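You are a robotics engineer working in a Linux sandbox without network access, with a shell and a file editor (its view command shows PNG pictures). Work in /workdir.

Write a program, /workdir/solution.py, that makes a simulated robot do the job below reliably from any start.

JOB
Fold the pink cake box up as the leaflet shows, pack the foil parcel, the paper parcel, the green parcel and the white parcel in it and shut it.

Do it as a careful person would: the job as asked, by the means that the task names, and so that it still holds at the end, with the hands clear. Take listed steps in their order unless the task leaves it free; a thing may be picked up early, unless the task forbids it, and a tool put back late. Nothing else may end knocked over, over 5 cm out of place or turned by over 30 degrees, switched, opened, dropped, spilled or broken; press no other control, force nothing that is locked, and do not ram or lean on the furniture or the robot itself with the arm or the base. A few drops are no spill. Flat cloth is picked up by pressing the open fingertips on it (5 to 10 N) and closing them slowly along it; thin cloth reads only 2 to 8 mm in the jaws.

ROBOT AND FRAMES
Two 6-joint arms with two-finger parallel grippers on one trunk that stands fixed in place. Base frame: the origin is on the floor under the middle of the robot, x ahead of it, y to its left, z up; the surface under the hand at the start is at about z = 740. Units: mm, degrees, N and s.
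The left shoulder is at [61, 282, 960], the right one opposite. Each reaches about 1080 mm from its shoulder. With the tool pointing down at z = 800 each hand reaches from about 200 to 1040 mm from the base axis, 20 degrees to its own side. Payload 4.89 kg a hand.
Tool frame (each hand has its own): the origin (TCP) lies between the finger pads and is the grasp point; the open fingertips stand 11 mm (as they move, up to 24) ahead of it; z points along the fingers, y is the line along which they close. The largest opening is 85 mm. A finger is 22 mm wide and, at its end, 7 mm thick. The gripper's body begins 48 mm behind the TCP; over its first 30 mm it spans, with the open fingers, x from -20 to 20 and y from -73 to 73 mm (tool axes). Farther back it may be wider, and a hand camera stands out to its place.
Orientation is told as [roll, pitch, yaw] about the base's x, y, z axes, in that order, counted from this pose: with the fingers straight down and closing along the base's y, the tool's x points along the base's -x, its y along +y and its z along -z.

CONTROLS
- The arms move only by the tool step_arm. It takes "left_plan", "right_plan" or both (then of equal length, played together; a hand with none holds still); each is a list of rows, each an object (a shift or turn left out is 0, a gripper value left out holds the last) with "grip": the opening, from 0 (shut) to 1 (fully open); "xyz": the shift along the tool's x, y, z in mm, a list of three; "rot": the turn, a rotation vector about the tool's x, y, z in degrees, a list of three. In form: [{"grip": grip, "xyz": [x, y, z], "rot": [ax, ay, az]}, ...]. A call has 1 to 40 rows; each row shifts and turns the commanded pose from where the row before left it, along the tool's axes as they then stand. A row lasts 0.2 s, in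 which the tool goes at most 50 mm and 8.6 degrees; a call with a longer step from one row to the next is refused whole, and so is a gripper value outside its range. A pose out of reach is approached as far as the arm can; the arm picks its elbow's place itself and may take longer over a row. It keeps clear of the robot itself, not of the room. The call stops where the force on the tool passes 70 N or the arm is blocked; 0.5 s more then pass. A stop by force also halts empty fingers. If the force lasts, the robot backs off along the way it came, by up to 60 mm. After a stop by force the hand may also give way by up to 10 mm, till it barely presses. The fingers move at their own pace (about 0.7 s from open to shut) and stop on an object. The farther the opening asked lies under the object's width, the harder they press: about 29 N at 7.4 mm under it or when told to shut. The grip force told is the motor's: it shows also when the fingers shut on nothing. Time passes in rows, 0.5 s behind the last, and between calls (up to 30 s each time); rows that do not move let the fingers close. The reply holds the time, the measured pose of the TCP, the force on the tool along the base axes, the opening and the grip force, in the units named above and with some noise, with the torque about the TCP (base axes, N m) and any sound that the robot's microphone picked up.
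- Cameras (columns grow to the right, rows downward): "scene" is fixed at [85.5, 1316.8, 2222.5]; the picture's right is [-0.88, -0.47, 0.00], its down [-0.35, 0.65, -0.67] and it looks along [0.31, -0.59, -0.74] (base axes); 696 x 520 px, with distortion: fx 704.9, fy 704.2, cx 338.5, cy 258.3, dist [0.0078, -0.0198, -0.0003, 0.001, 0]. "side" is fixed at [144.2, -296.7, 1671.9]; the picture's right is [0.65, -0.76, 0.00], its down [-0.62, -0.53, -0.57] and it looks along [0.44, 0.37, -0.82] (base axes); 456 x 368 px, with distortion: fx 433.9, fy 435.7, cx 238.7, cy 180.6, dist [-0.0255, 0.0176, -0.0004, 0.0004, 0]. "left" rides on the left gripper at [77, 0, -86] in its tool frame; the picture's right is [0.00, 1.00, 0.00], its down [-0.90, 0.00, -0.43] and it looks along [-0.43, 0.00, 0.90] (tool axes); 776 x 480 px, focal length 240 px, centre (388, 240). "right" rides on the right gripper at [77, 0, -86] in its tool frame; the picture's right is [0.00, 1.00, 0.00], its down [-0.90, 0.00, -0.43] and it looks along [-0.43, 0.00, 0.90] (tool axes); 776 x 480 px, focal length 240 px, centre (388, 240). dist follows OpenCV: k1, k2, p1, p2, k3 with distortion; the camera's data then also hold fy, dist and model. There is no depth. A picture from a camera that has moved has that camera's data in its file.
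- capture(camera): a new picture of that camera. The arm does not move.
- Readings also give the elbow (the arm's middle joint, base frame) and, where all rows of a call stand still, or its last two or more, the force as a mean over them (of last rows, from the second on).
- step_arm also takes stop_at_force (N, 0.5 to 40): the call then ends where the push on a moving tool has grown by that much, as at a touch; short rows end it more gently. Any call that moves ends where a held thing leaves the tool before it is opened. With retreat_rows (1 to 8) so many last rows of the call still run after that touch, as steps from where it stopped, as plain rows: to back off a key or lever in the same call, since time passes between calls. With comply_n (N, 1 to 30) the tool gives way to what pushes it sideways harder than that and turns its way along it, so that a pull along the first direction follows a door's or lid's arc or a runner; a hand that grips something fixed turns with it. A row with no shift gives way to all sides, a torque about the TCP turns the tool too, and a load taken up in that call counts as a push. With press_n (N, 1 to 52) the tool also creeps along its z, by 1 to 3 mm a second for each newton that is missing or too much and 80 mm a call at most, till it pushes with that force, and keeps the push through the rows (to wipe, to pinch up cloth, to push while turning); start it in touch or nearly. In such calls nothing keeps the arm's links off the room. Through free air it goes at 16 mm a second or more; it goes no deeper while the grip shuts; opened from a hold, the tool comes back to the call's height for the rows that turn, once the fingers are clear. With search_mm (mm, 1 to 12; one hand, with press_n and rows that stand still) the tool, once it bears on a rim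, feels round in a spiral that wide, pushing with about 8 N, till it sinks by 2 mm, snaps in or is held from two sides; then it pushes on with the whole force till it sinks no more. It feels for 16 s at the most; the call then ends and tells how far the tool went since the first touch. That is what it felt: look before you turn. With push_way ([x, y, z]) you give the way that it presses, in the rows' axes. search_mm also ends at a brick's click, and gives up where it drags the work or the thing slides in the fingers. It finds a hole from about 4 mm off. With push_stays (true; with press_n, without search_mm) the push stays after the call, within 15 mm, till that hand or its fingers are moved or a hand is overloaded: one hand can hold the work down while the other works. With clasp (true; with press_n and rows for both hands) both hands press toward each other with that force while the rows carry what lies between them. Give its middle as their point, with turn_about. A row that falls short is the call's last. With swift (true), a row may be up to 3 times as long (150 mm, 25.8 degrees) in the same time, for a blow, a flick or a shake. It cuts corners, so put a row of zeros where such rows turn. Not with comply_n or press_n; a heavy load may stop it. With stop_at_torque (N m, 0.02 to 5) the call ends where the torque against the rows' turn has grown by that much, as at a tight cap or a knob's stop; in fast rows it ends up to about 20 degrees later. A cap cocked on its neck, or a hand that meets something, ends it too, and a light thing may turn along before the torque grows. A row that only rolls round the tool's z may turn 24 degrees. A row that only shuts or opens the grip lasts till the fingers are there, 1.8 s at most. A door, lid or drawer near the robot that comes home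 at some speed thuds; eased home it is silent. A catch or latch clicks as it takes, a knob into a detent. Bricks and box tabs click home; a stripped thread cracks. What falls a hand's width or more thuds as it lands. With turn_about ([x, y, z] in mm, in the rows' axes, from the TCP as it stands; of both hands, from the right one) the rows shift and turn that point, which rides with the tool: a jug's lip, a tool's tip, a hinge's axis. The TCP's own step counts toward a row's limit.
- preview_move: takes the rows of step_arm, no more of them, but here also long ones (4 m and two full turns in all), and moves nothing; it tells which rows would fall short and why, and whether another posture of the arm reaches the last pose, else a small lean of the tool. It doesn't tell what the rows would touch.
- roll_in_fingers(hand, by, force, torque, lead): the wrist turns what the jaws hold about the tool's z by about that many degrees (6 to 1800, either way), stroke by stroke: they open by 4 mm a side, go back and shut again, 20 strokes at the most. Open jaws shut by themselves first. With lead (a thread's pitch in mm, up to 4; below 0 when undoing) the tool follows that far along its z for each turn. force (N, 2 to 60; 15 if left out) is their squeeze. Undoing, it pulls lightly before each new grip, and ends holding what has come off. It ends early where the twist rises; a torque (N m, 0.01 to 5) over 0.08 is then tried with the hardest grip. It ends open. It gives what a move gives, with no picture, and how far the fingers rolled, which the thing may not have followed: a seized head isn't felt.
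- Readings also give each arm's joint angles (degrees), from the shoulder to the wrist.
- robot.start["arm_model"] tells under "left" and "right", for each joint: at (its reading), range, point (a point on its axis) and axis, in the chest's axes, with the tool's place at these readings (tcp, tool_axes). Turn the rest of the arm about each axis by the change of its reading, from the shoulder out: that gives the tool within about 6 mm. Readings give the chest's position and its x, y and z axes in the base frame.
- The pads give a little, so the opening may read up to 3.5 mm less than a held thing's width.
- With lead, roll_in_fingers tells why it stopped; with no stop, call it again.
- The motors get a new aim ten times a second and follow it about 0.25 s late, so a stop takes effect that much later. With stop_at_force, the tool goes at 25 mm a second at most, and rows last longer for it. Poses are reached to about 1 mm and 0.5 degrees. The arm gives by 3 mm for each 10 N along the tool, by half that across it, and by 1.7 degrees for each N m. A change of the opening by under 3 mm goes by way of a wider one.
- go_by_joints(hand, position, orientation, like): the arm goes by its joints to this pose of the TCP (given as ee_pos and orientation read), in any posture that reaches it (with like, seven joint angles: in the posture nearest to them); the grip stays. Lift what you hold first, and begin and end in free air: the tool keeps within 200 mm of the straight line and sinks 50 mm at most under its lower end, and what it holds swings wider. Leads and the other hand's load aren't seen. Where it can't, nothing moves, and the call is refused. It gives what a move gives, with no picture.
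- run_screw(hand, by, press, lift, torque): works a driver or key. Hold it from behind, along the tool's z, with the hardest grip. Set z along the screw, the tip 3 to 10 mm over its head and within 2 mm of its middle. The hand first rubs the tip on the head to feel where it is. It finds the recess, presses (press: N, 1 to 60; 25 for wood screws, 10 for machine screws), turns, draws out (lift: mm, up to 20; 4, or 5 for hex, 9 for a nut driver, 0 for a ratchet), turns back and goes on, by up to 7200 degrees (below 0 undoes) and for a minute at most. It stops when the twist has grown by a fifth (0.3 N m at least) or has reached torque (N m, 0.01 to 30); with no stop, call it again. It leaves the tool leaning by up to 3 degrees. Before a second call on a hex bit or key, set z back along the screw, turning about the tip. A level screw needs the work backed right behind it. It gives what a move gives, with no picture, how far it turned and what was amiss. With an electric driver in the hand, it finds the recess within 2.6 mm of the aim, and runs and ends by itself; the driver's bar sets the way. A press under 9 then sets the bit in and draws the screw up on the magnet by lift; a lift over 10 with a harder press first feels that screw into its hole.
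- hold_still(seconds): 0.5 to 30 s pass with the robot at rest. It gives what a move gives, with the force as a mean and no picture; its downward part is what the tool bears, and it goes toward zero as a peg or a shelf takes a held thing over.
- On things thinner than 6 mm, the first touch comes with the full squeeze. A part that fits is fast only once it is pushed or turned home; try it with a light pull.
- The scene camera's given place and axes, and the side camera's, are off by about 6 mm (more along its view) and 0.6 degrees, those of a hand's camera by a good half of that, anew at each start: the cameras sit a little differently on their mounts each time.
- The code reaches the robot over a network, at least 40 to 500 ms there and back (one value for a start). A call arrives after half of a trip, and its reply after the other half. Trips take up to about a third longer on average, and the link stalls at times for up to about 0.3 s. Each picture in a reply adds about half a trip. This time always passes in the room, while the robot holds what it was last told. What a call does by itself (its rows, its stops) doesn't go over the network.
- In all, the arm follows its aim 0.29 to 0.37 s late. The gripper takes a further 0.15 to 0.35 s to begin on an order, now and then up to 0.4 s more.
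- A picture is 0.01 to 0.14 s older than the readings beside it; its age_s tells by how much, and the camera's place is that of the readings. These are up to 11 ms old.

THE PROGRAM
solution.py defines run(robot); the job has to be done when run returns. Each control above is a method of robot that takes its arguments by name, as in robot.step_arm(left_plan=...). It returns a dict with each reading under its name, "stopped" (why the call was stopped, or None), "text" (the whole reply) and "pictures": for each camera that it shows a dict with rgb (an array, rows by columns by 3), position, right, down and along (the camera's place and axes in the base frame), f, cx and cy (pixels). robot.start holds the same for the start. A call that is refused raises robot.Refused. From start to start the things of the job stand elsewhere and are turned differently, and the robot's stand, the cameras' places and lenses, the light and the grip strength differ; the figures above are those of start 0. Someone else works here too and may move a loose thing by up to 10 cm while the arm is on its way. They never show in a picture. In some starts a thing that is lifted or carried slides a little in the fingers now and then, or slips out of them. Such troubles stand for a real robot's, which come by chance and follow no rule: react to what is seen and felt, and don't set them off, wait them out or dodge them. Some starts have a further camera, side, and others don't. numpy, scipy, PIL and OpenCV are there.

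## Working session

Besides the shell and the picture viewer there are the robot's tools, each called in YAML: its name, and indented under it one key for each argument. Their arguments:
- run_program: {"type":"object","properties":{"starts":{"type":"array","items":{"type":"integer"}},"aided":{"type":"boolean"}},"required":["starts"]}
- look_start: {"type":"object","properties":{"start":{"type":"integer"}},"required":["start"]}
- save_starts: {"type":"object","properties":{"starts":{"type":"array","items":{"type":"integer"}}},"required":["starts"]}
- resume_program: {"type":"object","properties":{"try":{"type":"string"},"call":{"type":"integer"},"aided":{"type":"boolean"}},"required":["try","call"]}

Start 0 reads:
time: 0.0
left_ee_pos: [631.5, 292.0, 985.1]
left_orientation: [0.0, 0.0, 0.0]
left_wrist_force: [-0.2, -0.7, 0.3]
left_moment: [-0.01, 0.0, 0.0]
left_width: 85.1
left_grasp_force: 0.1
left_joint angles: [-0.6, 14.4, 0.0, 97.2, 111.7, 90.0, -0.6]
left_elbow: [166.3, 415.1, 1372.4]
right_ee_pos: [619.9, -219.4, 1050.5]
right_orientation: [0.0, 0.0, 0.0]
right_wrist_force: [0.0, -0.6, 0.3]
right_moment: [-0.02, -0.02, 0.0]
right_width: 85.1
right_grasp_force: 0.1
right_joint angles: [6.7, 13.0, 0.0, 89.0, 102.0, 90.0, 6.7]
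right_elbow: [152.7, -400.8, 1372.7]
chest position: [-0.1, -0.1, 959.8]
chest axes: [[1.0, 0.0, 0.0], [0.0, 1.0, 0.0], [0.0, 0.0, 1.0]]
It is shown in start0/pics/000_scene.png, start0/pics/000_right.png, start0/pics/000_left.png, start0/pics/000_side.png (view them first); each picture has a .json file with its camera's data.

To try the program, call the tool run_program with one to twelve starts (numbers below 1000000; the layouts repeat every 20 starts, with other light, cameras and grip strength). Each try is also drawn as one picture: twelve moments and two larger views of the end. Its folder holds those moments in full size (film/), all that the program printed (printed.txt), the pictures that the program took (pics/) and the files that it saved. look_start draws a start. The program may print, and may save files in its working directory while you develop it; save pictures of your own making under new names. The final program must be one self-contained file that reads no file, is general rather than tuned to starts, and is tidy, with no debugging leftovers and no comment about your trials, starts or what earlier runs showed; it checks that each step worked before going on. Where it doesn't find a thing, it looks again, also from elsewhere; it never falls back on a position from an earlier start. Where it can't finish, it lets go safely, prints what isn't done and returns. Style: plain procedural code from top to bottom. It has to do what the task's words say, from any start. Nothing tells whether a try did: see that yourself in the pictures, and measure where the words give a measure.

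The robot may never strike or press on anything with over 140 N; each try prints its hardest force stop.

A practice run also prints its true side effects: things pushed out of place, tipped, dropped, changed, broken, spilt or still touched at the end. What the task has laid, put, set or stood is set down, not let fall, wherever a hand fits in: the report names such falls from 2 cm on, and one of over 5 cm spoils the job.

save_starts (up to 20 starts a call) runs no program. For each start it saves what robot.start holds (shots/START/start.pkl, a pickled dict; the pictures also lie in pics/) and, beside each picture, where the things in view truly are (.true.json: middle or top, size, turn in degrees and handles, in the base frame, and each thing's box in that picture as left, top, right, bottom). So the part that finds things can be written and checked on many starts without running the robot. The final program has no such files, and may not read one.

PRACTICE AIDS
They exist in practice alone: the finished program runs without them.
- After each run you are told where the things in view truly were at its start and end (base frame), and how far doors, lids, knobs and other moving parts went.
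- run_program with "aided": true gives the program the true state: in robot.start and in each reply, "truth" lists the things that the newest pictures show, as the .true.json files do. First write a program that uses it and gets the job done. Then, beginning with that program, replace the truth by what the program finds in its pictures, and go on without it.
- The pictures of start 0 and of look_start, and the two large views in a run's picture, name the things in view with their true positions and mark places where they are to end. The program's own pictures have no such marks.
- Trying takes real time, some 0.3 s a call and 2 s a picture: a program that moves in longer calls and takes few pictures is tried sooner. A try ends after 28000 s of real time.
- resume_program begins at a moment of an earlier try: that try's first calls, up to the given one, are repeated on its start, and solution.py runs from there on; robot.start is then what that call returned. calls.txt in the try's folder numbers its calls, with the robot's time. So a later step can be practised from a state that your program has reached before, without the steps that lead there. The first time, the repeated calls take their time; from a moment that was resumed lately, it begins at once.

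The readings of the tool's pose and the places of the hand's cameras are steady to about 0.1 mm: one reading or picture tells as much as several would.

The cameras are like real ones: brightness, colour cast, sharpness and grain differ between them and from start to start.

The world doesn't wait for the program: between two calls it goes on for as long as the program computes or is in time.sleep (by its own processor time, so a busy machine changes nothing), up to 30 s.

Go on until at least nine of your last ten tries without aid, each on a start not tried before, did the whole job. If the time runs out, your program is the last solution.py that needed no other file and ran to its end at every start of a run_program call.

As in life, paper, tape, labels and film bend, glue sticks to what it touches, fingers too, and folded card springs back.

```bash
cd /workdir; ls -laR . | head -50; nproc; free -g; python3 -c "import sys, numpy, scipy, cv2; print(sys.version, numpy.__version__, scipy.__version__, cv2.__version__)"
```

```text
.:
total 16
drwxr-xr-x  4 agent agent 4096 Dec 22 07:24 .
drwxr-xr-x 22 root  root  4096 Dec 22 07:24 ..
drwxr-xr-x  2 agent agent 4096 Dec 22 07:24 pics
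drwxr-xr-x  3 agent agent 4096 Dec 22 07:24 start0

./pics:
total 8
drwxr-xr-x 2 agent agent 4096 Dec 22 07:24 .
drwxr-xr-x 4 agent agent 4096 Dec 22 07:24 ..

./start0:
total 12
drwxr-xr-x 3 agent agent 4096 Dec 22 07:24 .
drwxr-xr-x 4 agent agent 4096 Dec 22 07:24 ..
drwxr-xr-x 2 agent agent 4096 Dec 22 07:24 pics

./start0/pics:
total 1664
drwxr-xr-x 2 agent agent   4096 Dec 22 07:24 .
drwxr-xr-x 3 agent agent   4096 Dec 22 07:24 ..
-rw-r--r-- 1 agent agent    195 Jan  1  1970 000_left.json
-rw-r--r-- 1 agent agent 475775 Jan  1  1970 000_left.png
-rw-r--r-- 1 agent agent    192 Jan  1  1970 000_right.json
-rw-r--r-- 1 agent agent 452768 Jan  1  1970 000_right.png
-rw-r--r-- 1 agent agent    274 Jan  1  1970 000_scene.json
-rw-r--r-- 1 agent agent 501714 Jan  1  1970 000_scene.png
-rw-r--r-- 1 agent agent    276 Jan  1  1970 000_side.json
-rw-r--r-- 1 agent agent 241464 Jan  1  1970 000_side.png
2
               total        used        free      shared  buff/cache   available
Mem:               3           0           3           0           0           3
Swap:              0           0           0
3.13.15 (main, Aug  5 2026, 12:25:43) [GCC 15.3.0] 2.3.5 1.16.1 4.12.0
```

View /workdir/start0/pics/000_scene.png

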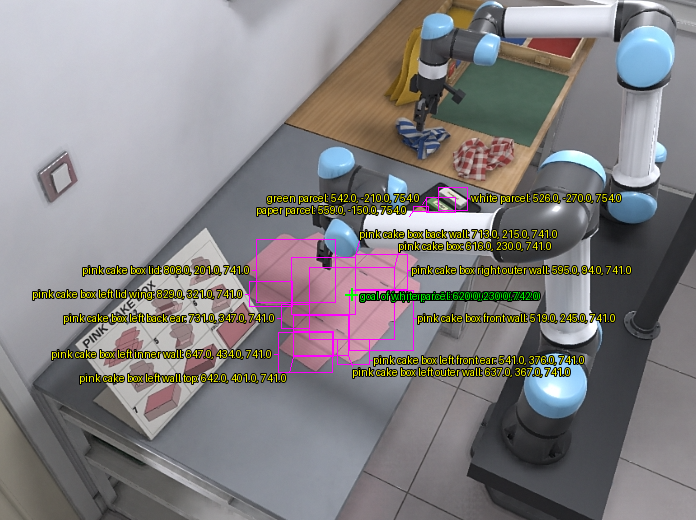

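View /workdir/start0/pics/000_right.png

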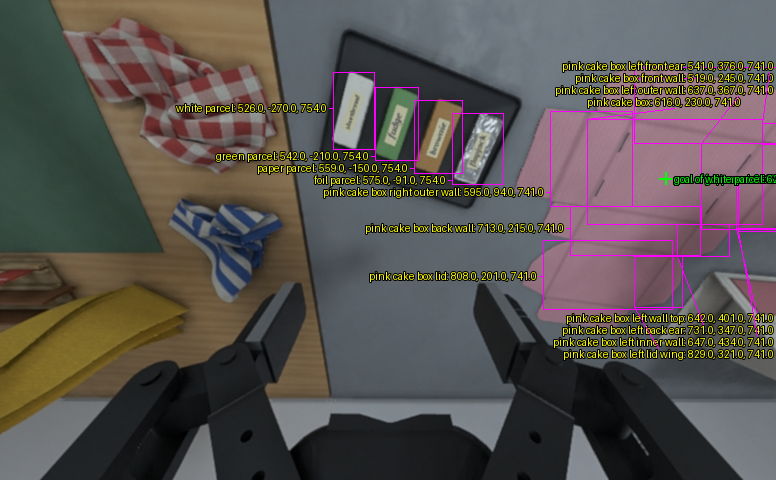

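View /workdir/start0/pics/000_left.png

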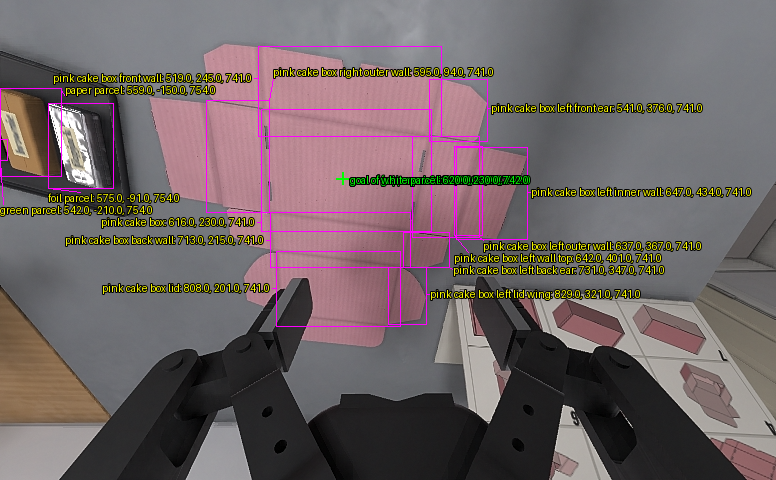

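View /workdir/start0/pics/000_side.png

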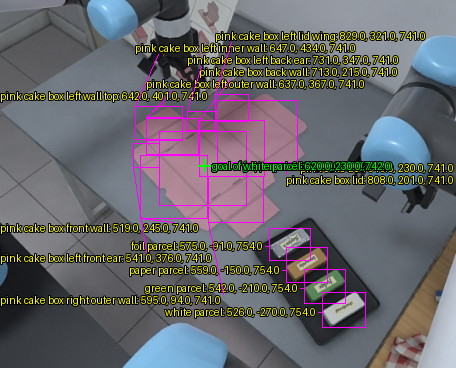

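save_starts:
  starts: [0,1,2,3,4,5,6,7,8,9,10,11,12,13,14,15,16,17,18,19]

```text
shots/0: start.pkl, pics/000_scene.true.json, pics/000_right.true.json, pics/000_left.true.json, pics/000_side.true.json
shots/1: start.pkl, pics/000_scene.true.json, pics/000_right.true.json, pics/000_left.true.json, pics/000_side.true.json
shots/2: start.pkl, pics/000_scene.true.json, pics/000_right.true.json, pics/000_left.true.json, pics/000_side.true.json
shots/3: start.pkl, pics/000_scene.true.json, pics/000_right.true.json, pics/000_left.true.json, pics/000_side.true.json
shots/4: start.pkl, pics/000_scene.true.json, pics/000_right.true.json, pics/000_left.true.json, pics/000_side.true.json
shots/5: start.pkl, pics/000_scene.true.json, pics/000_right.true.json, pics/000_left.true.json, pics/000_side.true.json
shots/6: start.pkl, pics/000_scene.true.json, pics/000_right.true.json, pics/000_left.true.json, pics/000_side.true.json
shots/7: start.pkl, pics/000_scene.true.json, pics/000_right.true.json, pics/000_left.true.json, pics/000_side.true.json
shots/8: start.pkl, pics/000_scene.true.json, pics/000_right.true.json, pics/000_left.true.json, pics/000_side.true.json
shots/9: start.pkl, pics/000_scene.true.json, pics/000_right.true.json, pics/000_left.true.json, pics/000_side.true.json
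shots/10: start.pkl, pics/000_scene.true.json, pics/000_right.true.json, pics/000_left.true.json, pics/000_side.true.json
shots/11: start.pkl, pics/000_scene.true.json, pics/000_right.true.json, pics/000_left.true.json, pics/000_side.true.json
shots/12: start.pkl, pics/000_scene.true.json, pics/000_right.true.json, pics/000_left.true.json, pics/000_side.true.json
shots/13: start.pkl, pics/000_scene.true.json, pics/000_right.true.json, pics/000_left.true.json, pics/000_side.true.json
shots/14: start.pkl, pics/000_scene.true.json, pics/000_right.true.json, pics/000_left.true.json, pics/000_side.true.json
shots/15: start.pkl, pics/000_scene.true.json, pics/000_right.true.json, pics/000_left.true.json, pics/000_side.true.json
shots/16: start.pkl, pics/000_scene.true.json, pics/000_right.true.json, pics/000_left.true.json, pics/000_side.true.json
shots/17: start.pkl, pics/000_scene.true.json, pics/000_right.true.json, pics/000_left.true.json, pics/000_side.true.json
shots/18: start.pkl, pics/000_scene.true.json, pics/000_right.true.json, pics/000_left.true.json, pics/000_side.true.json
shots/19: start.pkl, pics/000_scene.true.json, pics/000_right.true.json, pics/000_left.true.json, pics/000_side.true.json
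```

```bash
cd /workdir; cat start0/pics/*.json; ls -R shots | head -40
```

```text
{"position": [554.2, 291.9, 1071.1], "right": [-0.0002, 1.0, -0.0011], "down": [0.9023, 0.0006, 0.4311], "along": [0.4311, -0.0009, -0.9023], "f": 240.5, "cx": 388.0, "cy": 240.0, "age_s": 0.034}{"position": [542.7, -220.0, 1136.4], "right": [0.0003, 1.0, -0.0006], "down": [0.9022, 0.0, 0.4315], "along": [0.4315, -0.0007, -0.9022], "f": 240.5, "cx": 388.0, "cy": 240.0, "age_s": 0.052}{"position": [85.5, 1316.8, 2222.5], "right": [-0.8842, -0.4672, 0.0], "down": [-0.3459, 0.6547, -0.6721], "along": [0.314, -0.5943, -0.7404], "f": 704.9, "cx": 338.5, "cy": 258.3, "fy": 704.2, "dist": [0.0078, -0.0198, -0.0003, 0.001, 0], "model": "radial", "age_s": 0.098}{"position": [144.2, -296.7, 1671.9], "right": [0.6486, -0.7611, 0.0], "down": [-0.6228, -0.5307, -0.5749], "along": [0.4375, 0.3729, -0.8183], "f": 433.9, "cx": 238.7, "cy": 180.6, "fy": 435.7, "dist": [-0.0255, 0.0176, -0.0004, 0.0004, 0], "model": "radial", "age_s": 0.081}shots:
0
1
10
11
12
13
14
15
16
17
18
19
2
3
4
5
6
7
8
9

shots/0:
pics
start.pkl

shots/0/pics:
000_left.json
000_left.png
000_left.true.json
000_right.json
000_right.png
000_right.true.json
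000_scene.json
000_scene.png
000_scene.true.json
000_side.json
000_side.png
000_side.true.json
```

```bash
cd /workdir; cat shots/0/pics/000_left.true.json; echo; python3 -c "
import pickle
d=pickle.load(open('shots/0/start.pkl','rb'))
for k,v in d.items():
    if k=='pictures':
        for c,p in v.items(): print(c,{a:(b.shape if a=='rgb' else b) for a,b in p.items()})
    else: print(k,':',v)
"
```

```text
{"time_s": 0.0, "things": [{"name": "pink cake box", "centre": [616.0, 230.0, 741.0], "size": [211.0, 132.0, 2.0], "yaw": -99.0, "tilt": 0, "foot_top_z": [740.0, 742.0], "box": [261, 109, 431, 231]}, {"name": "foil parcel", "centre": [575.0, -91.0, 754.0], "size": [92.0, 36.0, 21.0], "yaw": 163.0, "tilt": 0, "foot_top_z": [744.0, 765.0], "box": [48, 103, 113, 188]}, {"name": "pink cake box inside", "top": [620.0, 230.0, 742.0], "size": [172.0, 106.0], "yaw": -99.0}, {"name": "paper parcel", "centre": [559.0, -150.0, 754.0], "size": [92.0, 36.0, 21.0], "yaw": 162.0, "tilt": 0, "foot_top_z": [744.0, 765.0], "box": [0, 88, 61, 176]}, {"name": "green parcel", "centre": [542.0, -210.0, 754.0], "size": [88.0, 34.0, 20.0], "yaw": 161.0, "tilt": 0, "foot_top_z": [744.0, 764.0], "box": [0, 139, 7, 160]}, {"name": "white parcel", "centre": [526.0, -270.0, 754.0], "size": [88.0, 34.0, 20.0], "yaw": 160.0, "tilt": 0, "foot_top_z": [744.0, 764.0]}, {"name": "pink cake box left outer wall", "centre": [637.0, 367.0, 741.0], "moves": "turns", "axis": [0.99, -0.15, 0.0], "pivot": [632.0, 335.0, 741.0], "now": 0.0, "shut_open": [90.0, 0.0], "box": [412, 136, 479, 237]}, {"name": "pink cake box left wall top", "centre": [642.0, 401.0, 741.0], "moves": "turns", "axis": [0.99, -0.15, 0.0], "pivot": [642.0, 398.0, 741.0], "now": 0.0, "shut_open": [90.0, 0.0], "box": [454, 146, 482, 235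]}, {"name": "pink cake box back wall", "centre": [713.0, 215.0, 741.0], "moves": "turns", "axis": [-0.15, -0.99, 0.0], "pivot": [681.0, 220.0, 741.0], "now": -0.0, "shut_open": [90.0, 0.0], "box": [270, 212, 410, 267]}, {"name": "pink cake box left back ear", "centre": [731.0, 347.0, 741.0], "handles": [[731.0, 372.0, 741.0]], "moves": "turns", "axis": [0.99, -0.15, 0.0], "pivot": [729.0, 318.0, 741.0], "now": 0.0, "shut_open": [90.0, 0.0], "box": [403, 232, 449, 267]}, {"name": "pink cake box front wall", "centre": [519.0, 245.0, 741.0], "moves": "turns", "axis": [0.15, 0.99, 0.0], "pivot": [551.0, 240.0, 741.0], "now": 0.0, "shut_open": [90.0, 0.0], "box": [258, 46, 441, 136]}, {"name": "pink cake box left front ear", "centre": [541.0, 376.0, 741.0], "handles": [[548.0, 400.0, 741.0]], "moves": "turns", "axis": [0.99, -0.15, 0.0], "pivot": [534.0, 347.0, 741.0], "now": -0.0, "shut_open": [90.0, 0.0], "box": [429, 79, 487, 141]}, {"name": "pink cake box left inner wall", "centre": [647.0, 434.0, 741.0], "handles": [[651.0, 458.0, 741.0]], "moves": "turns", "axis": [0.99, -0.15, 0.0], "pivot": [642.0, 403.0, 741.0], "now": 0.0, "shut_open": [90.0, 0.0], "box": [456, 147, 527, 239]}, {"name": "pink cake box lid", "centre": [808.0, 201.0, 741.0], "moves": "turns", "axis": [-0.15, -0.99, 0.0], "pivot": [744.0, 211.0, 741.0], "now": 0.0, "shut_open": [90.0, 0.0], "box": [276, 251, 400, 326]}, {"name": "pink cake box left lid wing", "centre": [829.0, 321.0, 741.0], "handles": [[847.0, 342.0, 741.0]], "moves": "turns", "axis": [0.99, -0.15, 0.0], "pivot": [822.0, 297.0, 741.0], "now": 0.0, "shut_open": [90.0, 0.0], "box": [388, 267, 426, 324]}, {"name": "pink cake box right outer wall", "centre": [595.0, 94.0, 741.0], "moves": "turns", "axis": [-0.99, 0.15, 0.0], "pivot": [600.0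, 126.0, 741.0], "now": 0.0, "shut_open": [90.0, 0.0], "box": [206, 100, 269, 212]}]}
stopped : None
text : time: 0.0
left_ee_pos: [631.5, 292.0, 985.1]
left_orientation: [0.0, 0.0, 0.0]
left_wrist_force: [-0.2, -0.7, 0.3]
left_moment: [-0.01, 0.0, 0.0]
left_width: 85.1
left_grasp_force: 0.1
left_joint angles: [-0.6, 14.4, 0.0, 97.2, 111.7, 90.0, -0.6]
left_elbow: [166.3, 415.1, 1372.4]
right_ee_pos: [619.9, -219.4, 1050.5]
right_orientation: [0.0, 0.0, 0.0]
right_wrist_force: [0.0, -0.6, 0.3]
right_moment: [-0.02, -0.02, 0.0]
right_width: 85.1
right_grasp_force: 0.1
right_joint angles: [6.7, 13.0, 0.0, 89.0, 102.0, 90.0, 6.7]
right_elbow: [152.7, -400.8, 1372.7]
chest position: [-0.1, -0.1, 959.8]
chest axes: [[1.0, 0.0, 0.0], [0.0, 1.0, 0.0], [0.0, 0.0, 1.0]]
time : 0.0
left_ee_pos : [631.5, 292.0, 985.1]
left_orientation : [0.0, 0.0, 0.0]
left_wrist_force : [-0.2, -0.7, 0.3]
left_moment : [-0.01, 0.0, 0.0]
left_width : 85.1
left_grasp_force : 0.1
left_joint angles : [-0.6, 14.4, 0.0, 97.2, 111.7, 90.0, -0.6]
left_elbow : [166.3, 415.1, 1372.4]
right_ee_pos : [619.9, -219.4, 1050.5]
right_orientation : [0.0, 0.0, 0.0]
right_wrist_force : [0.0, -0.6, 0.3]
right_moment : [-0.02, -0.02, 0.0]
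right_width : 85.1
right_grasp_force : 0.1
right_joint angles : [6.7, 13.0, 0.0, 89.0, 102.0, 90.0, 6.7]
right_elbow : [152.7, -400.8, 1372.7]
chest position : [-0.1, -0.1, 959.8]
chest axes : [[1.0, 0.0, 0.0], [0.0, 1.0, 0.0], [0.0, 0.0, 1.0]]
scene {'position': array([  85.5, 1316.8, 2222.5]), 'right': array([-0.8842, -0.4672,  0.    ]), 'down': array([-0.3459,  0.6547, -0.6721]), 'along': array([ 0.314 , -0.5943, -0.7404]), 'f': 704.9, 'cx': 338.5, 'cy': 258.3, 'fy': 704.2, 'dist': array([ 0.0078, -0.0198, -0.0003,  0.001 ,  0.    ]), 'model': 'radial', 'age_s': 0.098, 'rgb': (520, 696, 3)}
right {'position': array([ 542.7, -220. , 1136.4]), 'right': array([ 3.e-04,  1.e+00, -6.e-04]), 'down': array([0.9022, 0.    , 0.4315]), 'along': array([ 4.315e-01, -7.000e-04, -9.022e-01]), 'f': 240.5, 'cx': 388.0, 'cy': 240.0, 'age_s': 0.052, 'rgb': (480, 776, 3)}
left {'position': array([ 554.2,  291.9, 1071.1]), 'right': array([-2.0e-04,  1.0e+00, -1.1e-03]), 'down': array([9.023e-01, 6.000e-04, 4.311e-01]), 'along': array([ 4.311e-01, -9.000e-04, -9.023e-01]), 'f': 240.5, 'cx': 388.0, 'cy': 240.0, 'age_s': 0.034, 'rgb': (480, 776, 3)}
side {'position': array([ 144.2, -296.7, 1671.9]), 'right': array([ 0.6486, -0.7611,  0.    ]), 'down': array([-0.6228, -0.5307, -0.5749]), 'along': array([ 0.4375,  0.3729, -0.8183]), 'f': 433.9, 'cx': 238.7, 'cy': 180.6, 'fy': 435.7, 'dist': array([-0.0255,  0.0176, -0.0004,  0.0004,  0.    ]), 'model': 'radial', 'age_s': 0.081, 'rgb': (368, 456, 3)}
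arm_model : {'left': {'at': [-0.61, 14.4, 0.0, 97.24, 111.66, 89.98, -0.6], 'range': [[-170.0, 170.0], [-95.0, 112.0], [0.0, 0.0], [2.0, 164.0], [-66.0, 273.0], [-170.0, 170.0], [-175.0, 175.0]], 'point': [[60.0, 420.0, 0.0], [61.5, 282.0, 0.0], [61.5, 282.0, 0.0], [165.8, 414.1, 411.6], [530.1, 418.0, 267.1], [531.5, 291.0, 267.1], [631.5, 292.1, 167.1]], 'axis': [[0.0, 0.0, -1.0], [-0.0107, 0.9999, 0.0], [0.0, 0.0, 0.0], [-0.0107, 0.9999, 0.0], [0.0107, -0.9999, 0.0], [0.9999, 0.0107, 0.0002], [-0.0002, 0.0003, 1.0]], 'slides': [False, False, False, False, False, False, False], 'tcp': [631.5, 292.0, 25.0], 'tool_axes': [[-1.0, -0.0002, -0.0002], [-0.0002, 1.0, -0.0003], [0.0002, -0.0003, -1.0]]}, 'right': {'at': [6.67, 13.04, 0.0, 88.96, 102.0, 90.0, 6.67], 'range': [[-170.0, 170.0], [-95.0, 112.0], [0.0, 0.0], [2.0, 164.0], [-66.0, 273.0], [-170.0, 170.0], [-175.0, 175.0]], 'point': [[60.0, -420.0, 0.0], [44.0, -282.9, 0.0], [44.0, -282.9, 0.0], [154.5, -401.9, 414.0], [535.3, -357.3, 332.5], [520.5, -231.2, 332.5], [619.9, -219.6, 232.5]], 'axis': [[0.0, 0.0, 1.0], [-0.1162, 0.9932, 0.0], [0.0, 0.0, 0.0], [-0.1162, 0.9932, 0.0], [0.1162, -0.9932, 0.0], [-0.9932, -0.1162, -0.0001], [0.0001, 0.0, -1.0]], 'slides': [False, False, False, False, False, False, False], 'tcp': [619.9, -219.6, 90.5], 'tool_axes': [[-1.0, 0.0, -0.0001], [0.0, 1.0, 0.0], [0.0001, 0.0, -1.0]]}}
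```

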